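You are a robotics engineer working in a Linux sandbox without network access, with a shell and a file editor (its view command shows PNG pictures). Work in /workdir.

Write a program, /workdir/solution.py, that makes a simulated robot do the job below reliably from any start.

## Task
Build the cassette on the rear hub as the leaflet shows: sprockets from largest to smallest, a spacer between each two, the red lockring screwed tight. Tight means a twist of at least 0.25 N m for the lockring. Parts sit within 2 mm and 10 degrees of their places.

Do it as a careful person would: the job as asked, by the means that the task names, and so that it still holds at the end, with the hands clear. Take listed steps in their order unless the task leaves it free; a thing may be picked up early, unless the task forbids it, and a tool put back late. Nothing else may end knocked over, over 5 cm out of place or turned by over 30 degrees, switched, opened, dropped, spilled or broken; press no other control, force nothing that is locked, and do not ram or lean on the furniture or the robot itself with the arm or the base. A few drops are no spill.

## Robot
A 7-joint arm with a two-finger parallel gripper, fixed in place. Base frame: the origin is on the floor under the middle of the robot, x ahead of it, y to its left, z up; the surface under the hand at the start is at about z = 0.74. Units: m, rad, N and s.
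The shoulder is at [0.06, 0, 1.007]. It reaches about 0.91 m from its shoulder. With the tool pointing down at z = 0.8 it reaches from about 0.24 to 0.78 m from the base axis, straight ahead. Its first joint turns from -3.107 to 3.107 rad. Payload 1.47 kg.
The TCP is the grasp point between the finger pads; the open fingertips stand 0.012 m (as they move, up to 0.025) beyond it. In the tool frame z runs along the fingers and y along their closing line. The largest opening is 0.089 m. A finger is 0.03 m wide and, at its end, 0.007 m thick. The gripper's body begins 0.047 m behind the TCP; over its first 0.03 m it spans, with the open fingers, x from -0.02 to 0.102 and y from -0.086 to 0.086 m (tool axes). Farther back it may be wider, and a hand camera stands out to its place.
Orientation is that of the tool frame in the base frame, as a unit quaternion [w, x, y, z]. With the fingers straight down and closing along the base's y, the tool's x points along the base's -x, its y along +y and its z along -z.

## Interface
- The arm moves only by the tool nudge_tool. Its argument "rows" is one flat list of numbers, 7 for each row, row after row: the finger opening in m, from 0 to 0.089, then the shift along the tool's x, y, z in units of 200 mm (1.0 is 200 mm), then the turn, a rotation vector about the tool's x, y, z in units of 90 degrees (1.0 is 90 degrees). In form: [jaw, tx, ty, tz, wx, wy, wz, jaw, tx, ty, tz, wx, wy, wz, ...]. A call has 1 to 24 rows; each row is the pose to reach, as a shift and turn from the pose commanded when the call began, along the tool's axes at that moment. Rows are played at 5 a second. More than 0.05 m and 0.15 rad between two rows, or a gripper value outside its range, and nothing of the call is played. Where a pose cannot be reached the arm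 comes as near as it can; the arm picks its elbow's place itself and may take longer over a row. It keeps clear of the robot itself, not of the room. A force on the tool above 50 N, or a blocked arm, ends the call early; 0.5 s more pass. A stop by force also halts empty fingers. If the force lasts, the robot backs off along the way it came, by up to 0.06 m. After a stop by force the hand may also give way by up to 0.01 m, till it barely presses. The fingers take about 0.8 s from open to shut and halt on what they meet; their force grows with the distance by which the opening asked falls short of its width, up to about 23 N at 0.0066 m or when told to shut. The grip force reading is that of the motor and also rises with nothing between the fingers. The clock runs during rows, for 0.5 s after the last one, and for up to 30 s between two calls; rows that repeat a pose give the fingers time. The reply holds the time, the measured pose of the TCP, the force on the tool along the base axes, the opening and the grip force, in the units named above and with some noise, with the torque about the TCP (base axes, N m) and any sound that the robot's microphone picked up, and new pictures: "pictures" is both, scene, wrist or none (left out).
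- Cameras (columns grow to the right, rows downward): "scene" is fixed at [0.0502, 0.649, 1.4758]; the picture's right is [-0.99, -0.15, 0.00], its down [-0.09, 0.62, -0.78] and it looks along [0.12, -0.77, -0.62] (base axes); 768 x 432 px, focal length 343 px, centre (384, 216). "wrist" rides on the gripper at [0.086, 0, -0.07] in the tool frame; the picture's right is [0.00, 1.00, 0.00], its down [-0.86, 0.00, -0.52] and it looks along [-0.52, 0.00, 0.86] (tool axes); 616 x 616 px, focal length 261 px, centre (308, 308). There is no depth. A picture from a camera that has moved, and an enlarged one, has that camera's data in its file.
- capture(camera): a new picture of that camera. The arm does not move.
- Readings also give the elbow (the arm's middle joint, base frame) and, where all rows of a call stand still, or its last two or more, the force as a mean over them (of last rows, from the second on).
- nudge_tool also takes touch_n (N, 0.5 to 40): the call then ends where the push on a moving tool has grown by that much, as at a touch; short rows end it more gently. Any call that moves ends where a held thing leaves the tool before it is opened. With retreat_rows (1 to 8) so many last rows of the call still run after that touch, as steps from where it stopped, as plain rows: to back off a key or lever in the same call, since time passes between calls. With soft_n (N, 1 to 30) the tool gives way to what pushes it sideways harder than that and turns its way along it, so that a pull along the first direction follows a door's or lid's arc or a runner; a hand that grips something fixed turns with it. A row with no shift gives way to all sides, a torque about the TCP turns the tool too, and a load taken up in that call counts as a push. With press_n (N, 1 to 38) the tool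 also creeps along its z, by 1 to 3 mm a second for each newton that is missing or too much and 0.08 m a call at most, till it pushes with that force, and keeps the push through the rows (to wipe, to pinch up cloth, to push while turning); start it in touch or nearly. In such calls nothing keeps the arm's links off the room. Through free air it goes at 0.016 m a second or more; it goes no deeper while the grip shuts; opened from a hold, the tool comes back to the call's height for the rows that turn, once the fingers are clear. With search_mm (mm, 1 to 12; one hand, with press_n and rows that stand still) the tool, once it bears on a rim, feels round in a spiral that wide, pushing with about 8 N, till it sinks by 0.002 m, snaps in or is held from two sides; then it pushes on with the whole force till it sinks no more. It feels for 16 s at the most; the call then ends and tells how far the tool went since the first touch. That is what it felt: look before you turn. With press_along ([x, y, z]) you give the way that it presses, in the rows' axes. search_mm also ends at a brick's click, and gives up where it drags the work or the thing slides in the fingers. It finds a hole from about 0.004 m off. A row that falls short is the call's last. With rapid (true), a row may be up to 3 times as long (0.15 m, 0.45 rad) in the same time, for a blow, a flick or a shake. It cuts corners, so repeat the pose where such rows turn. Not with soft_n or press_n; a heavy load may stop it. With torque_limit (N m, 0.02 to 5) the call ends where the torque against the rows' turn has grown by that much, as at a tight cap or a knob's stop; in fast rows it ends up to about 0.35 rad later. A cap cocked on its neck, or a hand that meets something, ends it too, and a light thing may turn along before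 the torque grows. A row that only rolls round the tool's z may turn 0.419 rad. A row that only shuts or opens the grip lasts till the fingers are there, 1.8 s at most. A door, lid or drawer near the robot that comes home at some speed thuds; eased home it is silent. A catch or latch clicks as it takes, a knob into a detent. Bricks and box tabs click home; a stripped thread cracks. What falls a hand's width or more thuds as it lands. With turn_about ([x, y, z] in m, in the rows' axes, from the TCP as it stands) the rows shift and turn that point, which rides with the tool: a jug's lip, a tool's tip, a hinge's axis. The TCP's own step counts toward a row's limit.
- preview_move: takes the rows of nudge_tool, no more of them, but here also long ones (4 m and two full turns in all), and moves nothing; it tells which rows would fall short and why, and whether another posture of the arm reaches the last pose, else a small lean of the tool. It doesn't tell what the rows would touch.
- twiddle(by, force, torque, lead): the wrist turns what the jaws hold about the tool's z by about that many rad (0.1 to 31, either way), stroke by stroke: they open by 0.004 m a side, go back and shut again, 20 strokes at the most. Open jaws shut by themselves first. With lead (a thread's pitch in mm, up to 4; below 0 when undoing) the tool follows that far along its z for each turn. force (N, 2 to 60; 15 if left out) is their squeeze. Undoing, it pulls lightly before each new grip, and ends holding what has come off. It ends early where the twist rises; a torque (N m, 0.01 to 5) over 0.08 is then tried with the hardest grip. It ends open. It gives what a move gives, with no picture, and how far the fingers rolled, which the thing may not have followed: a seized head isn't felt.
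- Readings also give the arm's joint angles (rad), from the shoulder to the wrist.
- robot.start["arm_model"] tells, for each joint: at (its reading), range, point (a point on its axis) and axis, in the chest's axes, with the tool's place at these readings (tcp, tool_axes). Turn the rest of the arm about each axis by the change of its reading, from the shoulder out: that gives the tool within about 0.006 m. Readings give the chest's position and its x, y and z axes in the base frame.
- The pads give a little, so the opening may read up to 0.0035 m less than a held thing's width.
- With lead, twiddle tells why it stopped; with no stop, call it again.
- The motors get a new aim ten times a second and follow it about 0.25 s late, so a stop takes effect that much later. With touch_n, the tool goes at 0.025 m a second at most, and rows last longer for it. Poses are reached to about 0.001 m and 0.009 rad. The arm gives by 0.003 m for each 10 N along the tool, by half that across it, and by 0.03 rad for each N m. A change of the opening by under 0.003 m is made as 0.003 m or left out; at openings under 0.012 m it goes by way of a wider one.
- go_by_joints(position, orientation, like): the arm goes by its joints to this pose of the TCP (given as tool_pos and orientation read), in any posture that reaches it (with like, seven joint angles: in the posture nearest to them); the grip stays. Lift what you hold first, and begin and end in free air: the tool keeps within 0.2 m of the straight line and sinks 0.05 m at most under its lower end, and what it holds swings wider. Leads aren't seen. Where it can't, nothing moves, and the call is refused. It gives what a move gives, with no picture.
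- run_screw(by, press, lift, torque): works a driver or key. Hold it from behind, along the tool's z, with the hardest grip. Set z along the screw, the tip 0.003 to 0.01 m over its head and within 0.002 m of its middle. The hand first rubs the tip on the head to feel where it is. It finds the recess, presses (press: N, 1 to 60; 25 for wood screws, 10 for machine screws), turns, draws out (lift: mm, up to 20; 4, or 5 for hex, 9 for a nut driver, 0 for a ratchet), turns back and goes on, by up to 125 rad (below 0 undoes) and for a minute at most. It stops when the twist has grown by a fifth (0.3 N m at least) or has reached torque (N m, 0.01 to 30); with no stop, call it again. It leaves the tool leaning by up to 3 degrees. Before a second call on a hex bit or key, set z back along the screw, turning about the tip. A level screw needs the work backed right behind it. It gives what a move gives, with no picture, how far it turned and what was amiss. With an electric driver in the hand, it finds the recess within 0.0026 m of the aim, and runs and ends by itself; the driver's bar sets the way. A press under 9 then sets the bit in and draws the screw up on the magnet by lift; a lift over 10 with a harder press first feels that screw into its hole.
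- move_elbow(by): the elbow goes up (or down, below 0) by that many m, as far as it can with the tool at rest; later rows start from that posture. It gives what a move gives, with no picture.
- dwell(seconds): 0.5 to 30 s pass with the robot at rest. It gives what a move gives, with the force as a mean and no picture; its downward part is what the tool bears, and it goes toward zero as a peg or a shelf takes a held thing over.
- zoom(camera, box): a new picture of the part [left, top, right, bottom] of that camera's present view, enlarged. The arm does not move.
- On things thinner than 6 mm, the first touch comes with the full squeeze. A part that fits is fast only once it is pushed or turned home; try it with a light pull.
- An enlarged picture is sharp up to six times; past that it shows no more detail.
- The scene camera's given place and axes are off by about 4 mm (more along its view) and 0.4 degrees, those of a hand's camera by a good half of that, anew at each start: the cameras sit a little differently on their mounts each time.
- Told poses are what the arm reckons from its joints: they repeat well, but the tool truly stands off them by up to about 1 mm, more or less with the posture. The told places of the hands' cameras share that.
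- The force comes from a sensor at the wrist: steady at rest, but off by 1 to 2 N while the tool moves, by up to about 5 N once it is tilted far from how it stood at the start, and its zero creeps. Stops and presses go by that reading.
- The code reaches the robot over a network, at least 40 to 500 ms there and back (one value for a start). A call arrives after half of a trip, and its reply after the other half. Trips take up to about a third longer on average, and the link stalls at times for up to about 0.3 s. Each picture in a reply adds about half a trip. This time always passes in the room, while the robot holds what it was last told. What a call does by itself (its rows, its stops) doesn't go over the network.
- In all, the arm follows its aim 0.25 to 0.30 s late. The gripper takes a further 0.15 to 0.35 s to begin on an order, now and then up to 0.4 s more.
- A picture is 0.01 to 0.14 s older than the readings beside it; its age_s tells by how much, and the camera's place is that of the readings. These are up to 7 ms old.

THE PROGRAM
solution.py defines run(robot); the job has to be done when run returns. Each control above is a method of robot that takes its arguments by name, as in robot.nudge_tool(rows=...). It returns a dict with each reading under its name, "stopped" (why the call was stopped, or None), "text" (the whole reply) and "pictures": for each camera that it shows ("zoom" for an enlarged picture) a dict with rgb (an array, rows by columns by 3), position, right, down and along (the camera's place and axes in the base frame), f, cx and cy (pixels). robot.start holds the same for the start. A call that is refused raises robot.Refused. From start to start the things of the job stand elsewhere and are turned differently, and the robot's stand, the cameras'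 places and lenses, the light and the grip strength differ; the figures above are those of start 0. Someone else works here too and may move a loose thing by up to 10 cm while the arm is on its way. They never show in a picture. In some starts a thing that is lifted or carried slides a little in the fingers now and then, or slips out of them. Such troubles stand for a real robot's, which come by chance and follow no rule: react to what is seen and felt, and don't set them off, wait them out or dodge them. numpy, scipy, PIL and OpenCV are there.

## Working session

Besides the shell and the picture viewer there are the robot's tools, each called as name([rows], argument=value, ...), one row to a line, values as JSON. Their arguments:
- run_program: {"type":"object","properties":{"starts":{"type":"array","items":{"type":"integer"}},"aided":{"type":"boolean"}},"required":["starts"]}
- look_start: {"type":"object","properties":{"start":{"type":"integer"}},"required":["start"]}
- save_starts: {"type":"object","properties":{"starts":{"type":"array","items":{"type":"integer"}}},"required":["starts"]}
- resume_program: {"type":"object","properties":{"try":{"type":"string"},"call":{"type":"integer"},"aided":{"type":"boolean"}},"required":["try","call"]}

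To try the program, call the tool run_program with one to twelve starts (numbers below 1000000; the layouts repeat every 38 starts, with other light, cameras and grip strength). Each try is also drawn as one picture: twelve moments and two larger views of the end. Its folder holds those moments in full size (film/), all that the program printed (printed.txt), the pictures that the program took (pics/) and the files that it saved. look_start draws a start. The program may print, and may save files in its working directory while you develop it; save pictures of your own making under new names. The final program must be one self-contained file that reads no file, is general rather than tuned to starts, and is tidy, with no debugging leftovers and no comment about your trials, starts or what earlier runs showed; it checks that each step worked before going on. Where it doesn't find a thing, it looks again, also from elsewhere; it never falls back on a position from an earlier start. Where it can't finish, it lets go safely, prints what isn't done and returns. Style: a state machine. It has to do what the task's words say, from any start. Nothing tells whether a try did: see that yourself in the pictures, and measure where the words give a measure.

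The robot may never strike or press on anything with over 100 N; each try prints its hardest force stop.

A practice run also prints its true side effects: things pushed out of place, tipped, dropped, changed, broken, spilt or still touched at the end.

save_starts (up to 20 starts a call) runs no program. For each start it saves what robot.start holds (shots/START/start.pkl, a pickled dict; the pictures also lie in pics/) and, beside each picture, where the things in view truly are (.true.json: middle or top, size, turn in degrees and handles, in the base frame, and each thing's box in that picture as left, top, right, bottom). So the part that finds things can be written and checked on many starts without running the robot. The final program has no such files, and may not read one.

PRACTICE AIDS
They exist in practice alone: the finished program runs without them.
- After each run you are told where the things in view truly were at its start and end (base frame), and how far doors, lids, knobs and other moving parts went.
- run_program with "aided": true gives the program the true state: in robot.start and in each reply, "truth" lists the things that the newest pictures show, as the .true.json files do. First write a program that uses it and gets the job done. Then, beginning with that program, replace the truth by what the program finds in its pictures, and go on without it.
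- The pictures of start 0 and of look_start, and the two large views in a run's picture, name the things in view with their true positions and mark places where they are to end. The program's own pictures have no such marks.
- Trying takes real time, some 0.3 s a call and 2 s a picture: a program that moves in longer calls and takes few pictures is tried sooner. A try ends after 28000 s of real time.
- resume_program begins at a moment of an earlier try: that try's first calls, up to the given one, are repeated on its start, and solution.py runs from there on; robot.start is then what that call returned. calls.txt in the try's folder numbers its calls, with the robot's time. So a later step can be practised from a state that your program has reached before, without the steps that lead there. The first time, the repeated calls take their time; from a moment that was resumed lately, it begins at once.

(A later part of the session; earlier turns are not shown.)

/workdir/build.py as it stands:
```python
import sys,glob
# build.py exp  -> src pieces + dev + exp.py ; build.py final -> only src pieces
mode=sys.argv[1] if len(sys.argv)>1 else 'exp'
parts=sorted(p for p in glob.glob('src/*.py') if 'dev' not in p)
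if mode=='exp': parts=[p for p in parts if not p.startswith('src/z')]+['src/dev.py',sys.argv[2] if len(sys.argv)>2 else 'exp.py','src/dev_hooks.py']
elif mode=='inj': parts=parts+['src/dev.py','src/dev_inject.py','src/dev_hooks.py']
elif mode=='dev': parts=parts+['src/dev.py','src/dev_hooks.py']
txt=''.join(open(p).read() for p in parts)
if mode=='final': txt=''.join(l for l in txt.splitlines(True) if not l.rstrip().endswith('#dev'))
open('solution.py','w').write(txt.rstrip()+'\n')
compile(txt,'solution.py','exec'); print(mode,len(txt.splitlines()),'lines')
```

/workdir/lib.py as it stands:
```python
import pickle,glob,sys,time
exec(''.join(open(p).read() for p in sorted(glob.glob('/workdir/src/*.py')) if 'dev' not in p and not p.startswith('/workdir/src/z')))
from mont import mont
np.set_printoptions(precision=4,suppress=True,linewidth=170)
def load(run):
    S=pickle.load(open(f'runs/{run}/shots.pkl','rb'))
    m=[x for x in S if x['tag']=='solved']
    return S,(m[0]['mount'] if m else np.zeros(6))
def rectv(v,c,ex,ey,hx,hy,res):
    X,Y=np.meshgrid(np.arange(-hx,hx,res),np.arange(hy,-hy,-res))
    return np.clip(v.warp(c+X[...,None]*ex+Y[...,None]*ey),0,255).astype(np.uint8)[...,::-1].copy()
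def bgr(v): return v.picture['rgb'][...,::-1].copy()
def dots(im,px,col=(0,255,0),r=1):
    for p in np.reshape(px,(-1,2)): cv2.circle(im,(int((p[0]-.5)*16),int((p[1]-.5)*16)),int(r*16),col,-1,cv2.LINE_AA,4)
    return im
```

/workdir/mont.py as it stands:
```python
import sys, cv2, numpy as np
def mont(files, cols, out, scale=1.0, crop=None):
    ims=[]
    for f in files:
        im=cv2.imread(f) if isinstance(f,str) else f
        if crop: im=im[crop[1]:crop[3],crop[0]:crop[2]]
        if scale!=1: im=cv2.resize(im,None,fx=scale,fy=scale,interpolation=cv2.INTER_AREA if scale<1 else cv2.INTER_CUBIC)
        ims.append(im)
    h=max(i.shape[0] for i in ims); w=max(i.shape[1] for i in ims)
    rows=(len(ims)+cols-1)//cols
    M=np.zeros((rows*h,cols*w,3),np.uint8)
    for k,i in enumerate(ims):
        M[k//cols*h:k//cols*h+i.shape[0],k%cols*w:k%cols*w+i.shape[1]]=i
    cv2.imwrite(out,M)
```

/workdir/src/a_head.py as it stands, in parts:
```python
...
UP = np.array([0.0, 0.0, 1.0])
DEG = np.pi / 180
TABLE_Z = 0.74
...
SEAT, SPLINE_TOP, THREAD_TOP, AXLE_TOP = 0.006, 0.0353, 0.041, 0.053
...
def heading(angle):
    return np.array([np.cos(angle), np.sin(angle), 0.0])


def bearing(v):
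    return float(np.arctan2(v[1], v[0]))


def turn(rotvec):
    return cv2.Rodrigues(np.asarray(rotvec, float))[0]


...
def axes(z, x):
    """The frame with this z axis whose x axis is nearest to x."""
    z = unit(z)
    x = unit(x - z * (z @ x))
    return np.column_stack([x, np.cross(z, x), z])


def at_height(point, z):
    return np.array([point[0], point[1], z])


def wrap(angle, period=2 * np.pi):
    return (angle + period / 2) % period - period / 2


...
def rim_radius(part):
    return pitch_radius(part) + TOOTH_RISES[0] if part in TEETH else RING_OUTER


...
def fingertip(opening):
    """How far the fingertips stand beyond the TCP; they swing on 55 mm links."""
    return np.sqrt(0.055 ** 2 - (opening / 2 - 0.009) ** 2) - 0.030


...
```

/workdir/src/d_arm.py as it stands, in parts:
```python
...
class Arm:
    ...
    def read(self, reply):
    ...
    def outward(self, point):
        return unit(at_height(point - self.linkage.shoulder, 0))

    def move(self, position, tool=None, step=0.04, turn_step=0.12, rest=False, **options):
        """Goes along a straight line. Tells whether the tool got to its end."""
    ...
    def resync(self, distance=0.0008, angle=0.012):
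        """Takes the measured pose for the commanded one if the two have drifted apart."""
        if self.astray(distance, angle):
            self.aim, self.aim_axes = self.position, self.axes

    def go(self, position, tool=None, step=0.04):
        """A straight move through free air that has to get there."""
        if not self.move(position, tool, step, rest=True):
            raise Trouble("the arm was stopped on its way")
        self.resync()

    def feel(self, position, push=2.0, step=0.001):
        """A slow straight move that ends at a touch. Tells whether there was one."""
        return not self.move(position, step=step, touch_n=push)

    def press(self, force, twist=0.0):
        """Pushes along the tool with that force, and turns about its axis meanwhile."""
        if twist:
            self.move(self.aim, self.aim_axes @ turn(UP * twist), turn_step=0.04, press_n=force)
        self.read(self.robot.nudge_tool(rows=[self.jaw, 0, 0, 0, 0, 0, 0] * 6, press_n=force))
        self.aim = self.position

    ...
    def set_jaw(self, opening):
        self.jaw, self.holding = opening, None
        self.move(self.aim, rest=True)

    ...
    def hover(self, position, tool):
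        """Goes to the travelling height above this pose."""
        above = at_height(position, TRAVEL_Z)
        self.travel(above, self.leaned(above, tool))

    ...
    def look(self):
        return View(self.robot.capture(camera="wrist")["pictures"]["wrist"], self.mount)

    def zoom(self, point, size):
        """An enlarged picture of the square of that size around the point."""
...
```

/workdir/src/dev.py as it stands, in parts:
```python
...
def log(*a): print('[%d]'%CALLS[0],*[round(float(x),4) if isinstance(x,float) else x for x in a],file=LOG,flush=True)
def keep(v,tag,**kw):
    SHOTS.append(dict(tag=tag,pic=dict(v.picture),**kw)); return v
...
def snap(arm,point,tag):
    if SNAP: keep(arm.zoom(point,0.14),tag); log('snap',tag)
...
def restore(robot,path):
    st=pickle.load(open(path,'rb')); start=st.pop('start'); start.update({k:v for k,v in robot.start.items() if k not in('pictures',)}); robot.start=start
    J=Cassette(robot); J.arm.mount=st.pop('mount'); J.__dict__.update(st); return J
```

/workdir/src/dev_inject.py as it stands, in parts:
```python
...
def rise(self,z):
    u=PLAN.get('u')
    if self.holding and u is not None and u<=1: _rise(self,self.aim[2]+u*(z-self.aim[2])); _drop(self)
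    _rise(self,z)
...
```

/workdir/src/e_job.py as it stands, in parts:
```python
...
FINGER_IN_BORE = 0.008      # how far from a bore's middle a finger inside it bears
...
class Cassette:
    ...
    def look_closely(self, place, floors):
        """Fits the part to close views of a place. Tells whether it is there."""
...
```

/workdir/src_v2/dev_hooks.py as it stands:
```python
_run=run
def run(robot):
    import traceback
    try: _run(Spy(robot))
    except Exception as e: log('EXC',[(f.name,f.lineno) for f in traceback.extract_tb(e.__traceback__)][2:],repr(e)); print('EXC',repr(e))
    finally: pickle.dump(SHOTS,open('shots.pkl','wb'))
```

```bash
cd /workdir && cat > exp.py <<'E'
def attempt(J,lean,gap,soft):
    arm=J.arm; (m,fr),R=J.found,rim_radius(J.part); N=J.part
    a0=bearing(fr[:,0])+(np.pi/N if gap else 0); want=bearing(arm.outward(m))-np.pi/2; a=want+wrap(a0-want,2*np.pi/N)
    flat=axes(-UP,heading(a+np.pi/2)); tool=flat@turn([0,lean*DEG,0])
    inner=FINGER_IN_BORE if lean==0 else .0135 if lean<8 else .0155; width=R-inner; opening=width+.009
    corner=at_height(m,TABLE_Z)+flat[:,1]*(inner+width/2)
    side=np.sign(tool[2,0]) if lean else 0
    tips=corner+tool[:,0]*side*.0125
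    arm.jaw=opening; P=tips-tool[:,2]*fingertip(opening); arm.hover(P,tool); arm.go(P+UP*.008,tool)
    arm.feel(P-UP*.005,2.5,.001); z=arm.position[2]-P[2]
    arm.move(arm.aim-UP*.0005,rest=True); F0=arm.force; ws=[]
    if soft:
        for k in np.arange(.002,-.0045,-.0005):
            arm.set_jaw(width+k+.004); arm.set_jaw(width+k); ws.append((round(k*1e3,1),round((arm.width-width)*1e3,1),arm.reply['grip_force'],round(arm.force[2],1)))
            if arm.reply['grip_force']>6: break
    else: arm.set_jaw(0.0)
    w,F=arm.width,arm.force; base=arm.position
    arm.move(base+UP*.02,step=.005,rest=True); w2=arm.width; F2=arm.force[2]; keep(arm.look(),'lift')
    if w2>.01: arm.move(base+UP*.003,step=.005,rest=True)
    w3=arm.width
    arm.set_jaw(min(w3+.006,.089)); arm.move(at_height(arm.aim,.9))
    log('!',J.part,lean,gap,'floor',z,'w',width,w,w2,w3,'F',F0[2],F[2],F2,ws)
def run(robot):
    J=restore(robot,'/workdir/runs/039_start76/state.pkl'); arm=J.arm
    for d,p in ((4,(.488,-.164)),):
        J.done=d; p=np.r_[p,.742]
        for args in [(0,1,1),(0,0,1),(5,1,0),(15,1,0),(15,0,0),(30,1,0),(30,0,0),(-15,1,0)]:
            arm.jaw=.024
            if not J.look_closely(p,(TABLE_Z-.001,TABLE_Z+.002)): log('not seen'); break
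            p=J.found[0]
            try: attempt(J,*args)
            except Trouble as e: log('T',e); arm.rise(.95)
    keep(arm.zoom(arm.position+arm.axes@np.array([0,.012,.015]),.05),'tip')
    arm.set_jaw(.089); keep(arm.zoom(arm.position+arm.axes@np.array([0,.045,.0]),.05),'tip')
E
python3 build.py exp
```

```text
exp 1393 lines
```

resume_program(try="039_start76", call=81, aided=true)

```text
start 76: the program ran to its end; ended at 443 s after 161 calls; force stops 0; side effects: none; picture: runs/042_start76/film.png
truly, at the start (base frame, m): twenty-eight tooth sprocket middle [0.709, 0.019, 0.806], turned -72.0 degrees; sprocket spacer middle [0.586, -0.303, 0.759], turned -125.0 degrees; twenty-four tooth sprocket middle [0.67, 0.138, 0.798], turned -72.0 degrees; sprocket spacer middle [0.543, -0.365, 0.759], turned -125.0 degrees; twenty-one tooth sprocket middle [0.623, 0.122, 0.793], turned -72.0 degrees; sprocket spacer middle [0.499, -0.426, 0.759], turned -125.0 degrees; eighteen tooth sprocket middle [0.663, 0.003, 0.787], turned -72.0 degrees; sprocket spacer middle [0.648, -0.347, 0.759], turned -125.0 degrees; sixteen tooth sprocket middle [0.617, -0.012, 0.783], turned -71.0 degrees; sprocket spacer middle [0.605, -0.409, 0.759], turned -125.0 degrees; fourteen tooth sprocket middle [0.577, 0.107, 0.779], turned -71.0 degrees; lockring middle [0.561, -0.47, 0.761], turned -125.0 degrees
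truly, at the end (base frame, m): twenty-eight tooth sprocket middle [0.512, -0.015, 0.741], turned -118.0 degrees; sprocket spacer middle [0.586, -0.303, 0.759], turned -125.0 degrees; twenty-four tooth sprocket middle [0.67, 0.138, 0.798], turned -72.0 degrees; sprocket spacer middle [0.543, -0.365, 0.759], turned -125.0 degrees; twenty-one tooth sprocket middle [0.493, -0.157, 0.741], turned -118.0 degrees; sprocket spacer middle [0.499, -0.426, 0.759], turned -125.0 degrees; eighteen tooth sprocket middle [0.663, 0.003, 0.787], turned -72.0 degrees; sprocket spacer middle [0.648, -0.347, 0.759], turned -125.0 degrees; sixteen tooth sprocket middle [0.617, -0.012, 0.783], turned -71.0 degrees; fourteen tooth sprocket middle [0.404, -0.061, 0.741], turned -119.0 degrees; spacer board middle [0.574, -0.387, 0.748], turned -125.0 degrees; sprocket rack middle [0.645, 0.061, 0.751], turned -71.0 degrees; leaflet middle [0.877, -0.244, 0.873], turned -93.0 degrees
```

```bash
cd /workdir; cat runs/042_start76/log.txt | tr -s ' ' | sed 's/np.float64//g' | cut -c1-400; python3 - <<'E'
exec(open('lib.py').read())
S,_=load('042_start76')
ims=[s['pic']['rgb'][...,::-1].copy() for s in S if s['tag']=='tip']
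mont(ims,2,'v/m1.png')
E
```

```text
[4] !close 21 [ 0.4881 -0.1636 0.7421] 0.5351 0.7971
[39] ! 21 0 1 floor 0.0008 w 0.0374 0.0332 0.0332 0.0332 F -0.08 1.66 -0.4 [((2.0), (2.6), 0.8, (3.9)), ((1.5), (1.4), 0.0, (-0.1)), ((1.0), (1.4), 0.1, (-0.1)), ((0.5), (0.2), 0.0, (-0.1)), ((0.0), (0.2), 0.0, (-0.1)), ((-0.5), (-0.6), 0.6, (-0.0)), ((-1.0), (-0.6), 0.0, (-0.2)), ((-1.5), (-1.4), 0.9, (0.5)), ((-2.0), (-1.4), 0.2, (0.0)), ((-2.5), (-2.6), 0.2, (1.1)), ((-3.0), (-3.4), 0.3, (1.2))
[43] !close 21 [ 0.49 -0.164 0.7418] 0.4906 0.7984
[78] ! 21 0 0 floor 0.0005 w 0.0374 0.0332 0.0332 0.0332 F -0.32 2.38 -0.13 [((2.0), (1.4), 0.0, (3.7)), ((1.5), (1.8), 0.0, (-0.3)), ((1.0), (0.6), 0.0, (-0.1)), ((0.5), (0.6), 0.0, (-0.3)), ((0.0), (-0.2), 0.0, (-0.1)), ((-0.5), (-0.2), 0.1, (-0.2)), ((-1.0), (-1.4), 0.0, (0.0)), ((-1.5), (-1.4), 0.1, (-0.1)), ((-2.0), (-2.2), 0.0, (0.0)), ((-2.5), (-2.2), 0.0, (-0.2)), ((-3.0), (-3.0), 1.0, (0.
[82] !close 21 [ 0.49 -0.1631 0.7423] 0.4843 0.7911
[91] ! 21 5 1 floor 0.0011 w 0.0319 0.0 0.0 0.0 F -0.04 4.11 -0.1 []
[95] !close 21 [ 0.4932 -0.1575 0.7416] 0.406 0.799
[104] ! 21 15 1 floor 0.001 w 0.0299 0.0 0.0 0.0 F 0.85 4.94 -0.5 []
[108] !close 21 [ 0.4928 -0.1576 0.7413] 0.5377 0.764
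[118] ! 21 15 0 floor 0.0012 w 0.0299 0.028 0.028 0.028 F 1.62 2.75 -0.81 []
[122] !close 21 [ 0.4924 -0.1575 0.7417] 0.3493 0.7928
[131] ! 21 30 1 floor 0.0016 w 0.0299 0.0 0.0 0.0 F -0.01 3.86 -0.3 []
[135] !close 21 [ 0.4921 -0.1577 0.7417] 1.3659 0.7741
[145] ! 21 30 0 floor 0.0018 w 0.0299 0.028 0.028 0.028 F 0.15 1.57 -0.84 []
[149] !close 21 [ 0.493 -0.1574 0.7418] 0.2397 0.7517
[158] ! 21 -15 1 floor 0.0013 w 0.0319 0.0 0.0 0.0 F -0.44 4.31 -0.5 []
```

View /workdir/v/m1.png

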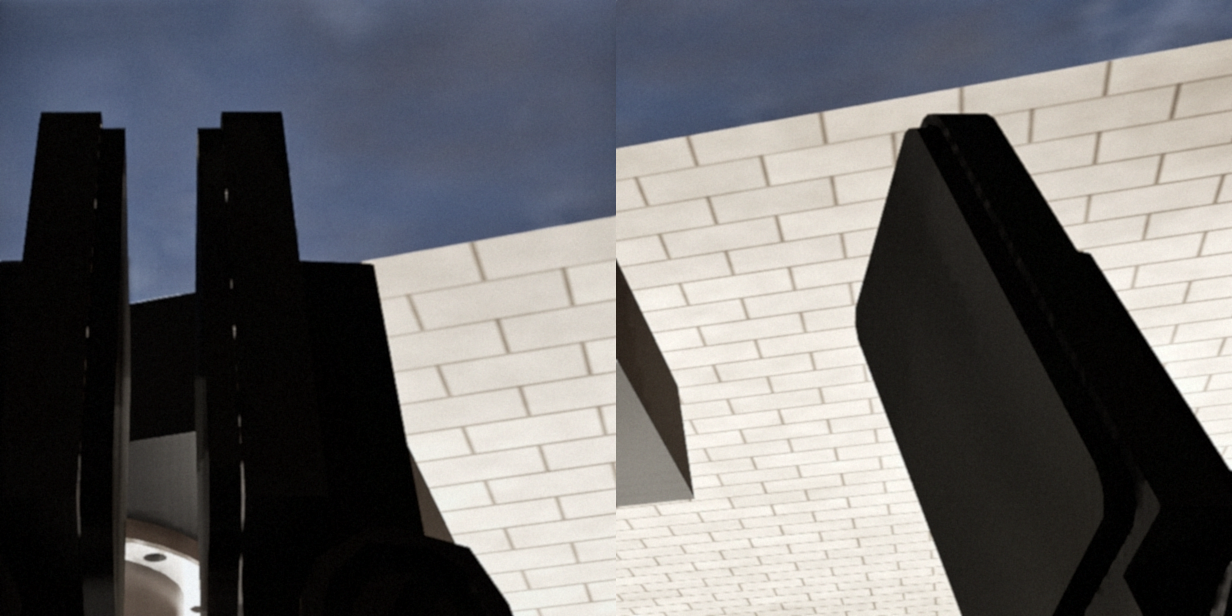

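```bash
cd /workdir; python3 - <<'E'
exec(open('lib.py').read())
S,_=load('042_start76')
ims=[s['pic']['rgb'][150:500,130:490,::-1].copy() for s in S if s['tag']=='lift']
mont(ims,4,'v/m1.png')
E
```

```text
(no output)
```

View /workdir/v/m1.png

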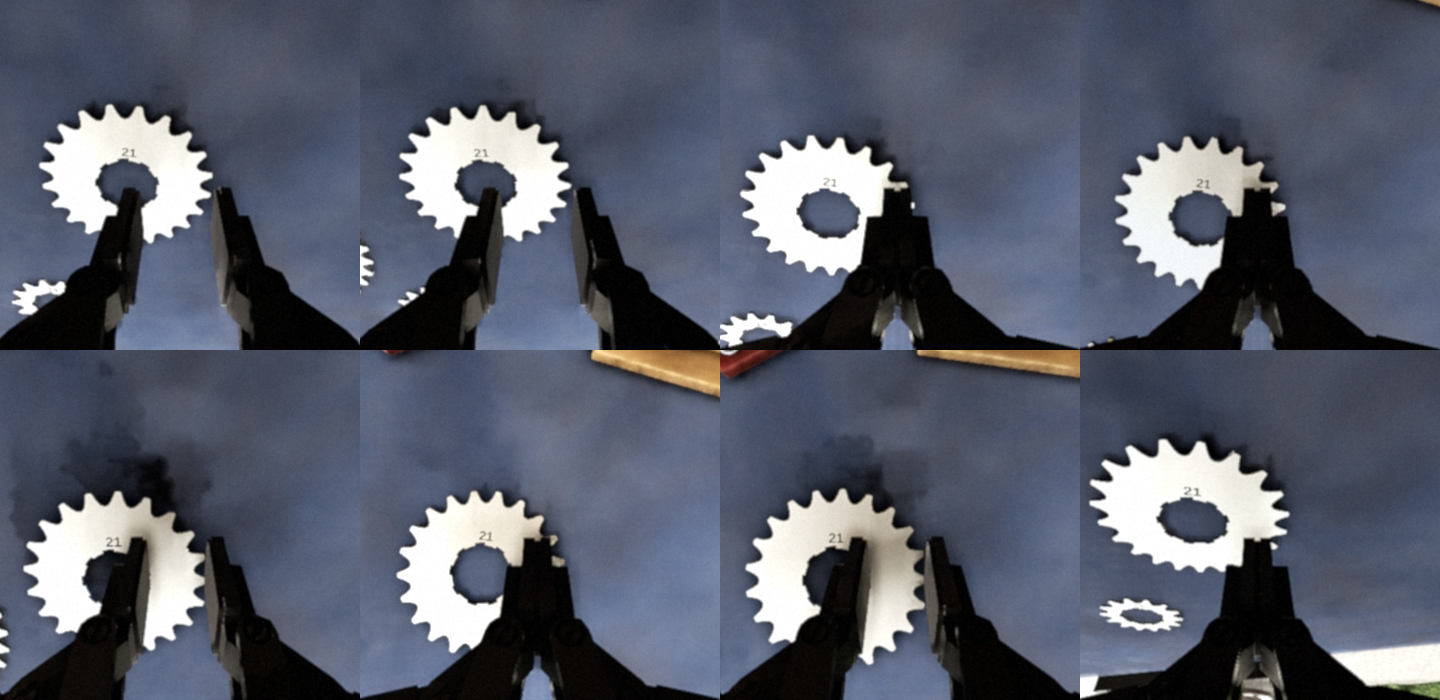

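```bash
cd /workdir && cat > exp.py <<'E'
def run(robot):
    J=restore(robot,'/workdir/runs/039_start76/state.pkl'); arm=J.arm
    J.hub=np.array([0.6109,-0.0996,0.8521]); J.approach=bearing(arm.outward(J.hub))+50*DEG; J.hub_tool=axes(-UP,heading(J.approach-np.pi/2)); J.done=0
    arm.jaw=.046; tips=J.hub+UP*fingertip(.046)
    arm.go(tips+UP*(AXLE_TOP+.007),J.hub_tool); arm.feel(tips,4.5,.0012); arm.press(6.); log('top',arm.position-tips); snap(arm,J.hub+UP*.04,'a')
    r=robot.nudge_tool(rows=[.046,0,0,0,0,0,0]*6,press_n=8.,search_mm=9.); arm.read(r); arm.resync(0,0)
    log(r['text']); log('top',arm.position-tips); snap(arm,J.hub+UP*.04,'a')
    if arm.position[2]-tips[2]>.039:
        arm.move(at_height(tips,arm.aim[2]),step=.002,press_n=6.); arm.resync(0,0)
        for k in range(6):
            a=np.arange(1,25)/24; rad=.0013*(k+a); pts=tips+np.c_[rad*np.cos(2*np.pi*a),rad*np.sin(2*np.pi*a),0*a]
            loc=at0=(np.c_[pts[:,:2]-arm.aim[:2],0*a])@arm.aim_axes
            arm.read(robot.nudge_tool(rows=[float(v) for l in loc for v in (.046,*(l/.2),0,0,0)],press_n=6.)); arm.aim=np.r_[pts[-1,:2],arm.position[2]]
            log('spiral',k,arm.position-tips,arm.force,arm.reply['stopped']); snap(arm,J.hub+UP*.04,'a')
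            if arm.position[2]-tips[2]<.039: break
E
python3 build.py exp
```

```text
exp 1374 lines
```

resume_program(try="038_start79", call=98, aided=true)

```text
start 79: the program ran to its end; ended at 317 s after 19 calls; force stops 0; side effects: none; picture: runs/043_start79/film.png
truly, at the start (base frame, m): twenty-eight tooth sprocket middle [0.625, 0.113, 0.806], turned -84.0 degrees; sprocket spacer middle [0.557, -0.289, 0.759], turned -86.0 degrees; twenty-four tooth sprocket middle [0.611, 0.238, 0.798], turned -84.0 degrees; sprocket spacer middle [0.563, -0.364, 0.759], turned -86.0 degrees; twenty-one tooth sprocket middle [0.561, 0.232, 0.793], turned -84.0 degrees; sprocket spacer middle [0.569, -0.438, 0.759], turned -86.0 degrees; eighteen tooth sprocket middle [0.576, 0.108, 0.787], turned -84.0 degrees; sprocket spacer middle [0.633, -0.283, 0.759], turned -86.0 degrees; sixteen tooth sprocket middle [0.528, 0.102, 0.783], turned -83.0 degrees; sprocket spacer middle [0.639, -0.358, 0.759], turned -86.0 degrees; fourteen tooth sprocket middle [0.514, 0.226, 0.779], turned -83.0 degrees; lockring middle [0.645, -0.433, 0.761], turned -86.0 degrees; sprocket rack middle [0.571, 0.167, 0.751], turned -83.0 degrees
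truly, at the end (base frame, m): twenty-eight tooth sprocket middle [0.61, -0.1, 0.859], turned -91.0 degrees; sprocket spacer middle [0.557, -0.289, 0.759], turned -86.0 degrees; twenty-four tooth sprocket middle [0.611, 0.238, 0.798], turned -84.0 degrees; sprocket spacer middle [0.563, -0.364, 0.759], turned -86.0 degrees; twenty-one tooth sprocket middle [0.561, 0.232, 0.793], turned -84.0 degrees; sprocket spacer middle [0.569, -0.438, 0.759], turned -86.0 degrees; eighteen tooth sprocket middle [0.581, 0.108, 0.787], turned -82.0 degrees; sprocket spacer middle [0.633, -0.283, 0.759], turned -86.0 degrees; sixteen tooth sprocket middle [0.529, 0.102, 0.783], turned -83.0 degrees; fourteen tooth sprocket middle [0.514, 0.226, 0.779], turned -83.0 degrees; lockring middle [0.645, -0.433, 0.761], turned -86.0 degrees; leaflet middle [0.851, -0.062, 0.873], turned -99.0 degrees; spacer board middle [0.601, -0.361, 0.748], turned -86.0 degrees; sprocket rack middle [0.571, 0.167, 0.751], turned -83.0 degrees
```

```bash
cd /workdir; cat runs/043_start79/log.txt | tr -s ' ' | cut -c1-300 | grep -v "^joint\|^chest\|^elbow\|truth" | head -40; python3 - <<'E'
exec(open('lib.py').read())
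S,_=load('043_start79')
ims=[cv2.resize(s['pic']['rgb'][...,::-1],(400,400)) for s in S if s['tag']=='a']
ims.append(cv2.resize(cv2.imread(sorted(glob.glob('runs/038_start79/film/*'))[-1]),(711,400))[:,150:550])
mont(ims,4,'v/m1.png')
E
```

```text
[3] top [0.0005 0.0001 0.0422]
[4] snap a
[5] t: 273.9
tool_pos: [0.6078, -0.1044, 0.9158]
orientation: [-0.001, 0.904, -0.427, 0.003]
wrist_force: [-0.5, -0.9, 8.3]
mean force: [0.15, -0.24, 7.16]
wrist_torque: [0.05, 0.21, 0.0]
gripper_width: 0.0483
grip_force: 4.0
the tool went since the first touch: [-0.0037, -0.0049, -0.0018]
[5] top [-0.0031 -0.0048 0.0405]
[6] snap a
[8] spiral 0 [0.0009 0.0031 0.0423] [-0.3 -0.9 5.3] None
[9] snap a
[10] spiral 1 [0.0022 0.0021 0.0423] [-1.1 -0.6 6.2] None
[11] snap a
[12] spiral 2 [0.0032 0.0006 0.0423] [-1.4 -3. 6.1] None
[13] snap a
[14] spiral 3 [0.0047 0.0022 0.0423] [-0.9 -1.8 4.9] None
[15] snap a
[16] spiral 4 [0.0059 0.0009 0.0422] [-1.3 -2.5 6.1] None
[17] snap a
[18] spiral 5 [0.006 0.0012 0.0187] [-1.8 -3.1 2.5] None
[19] snap a
```

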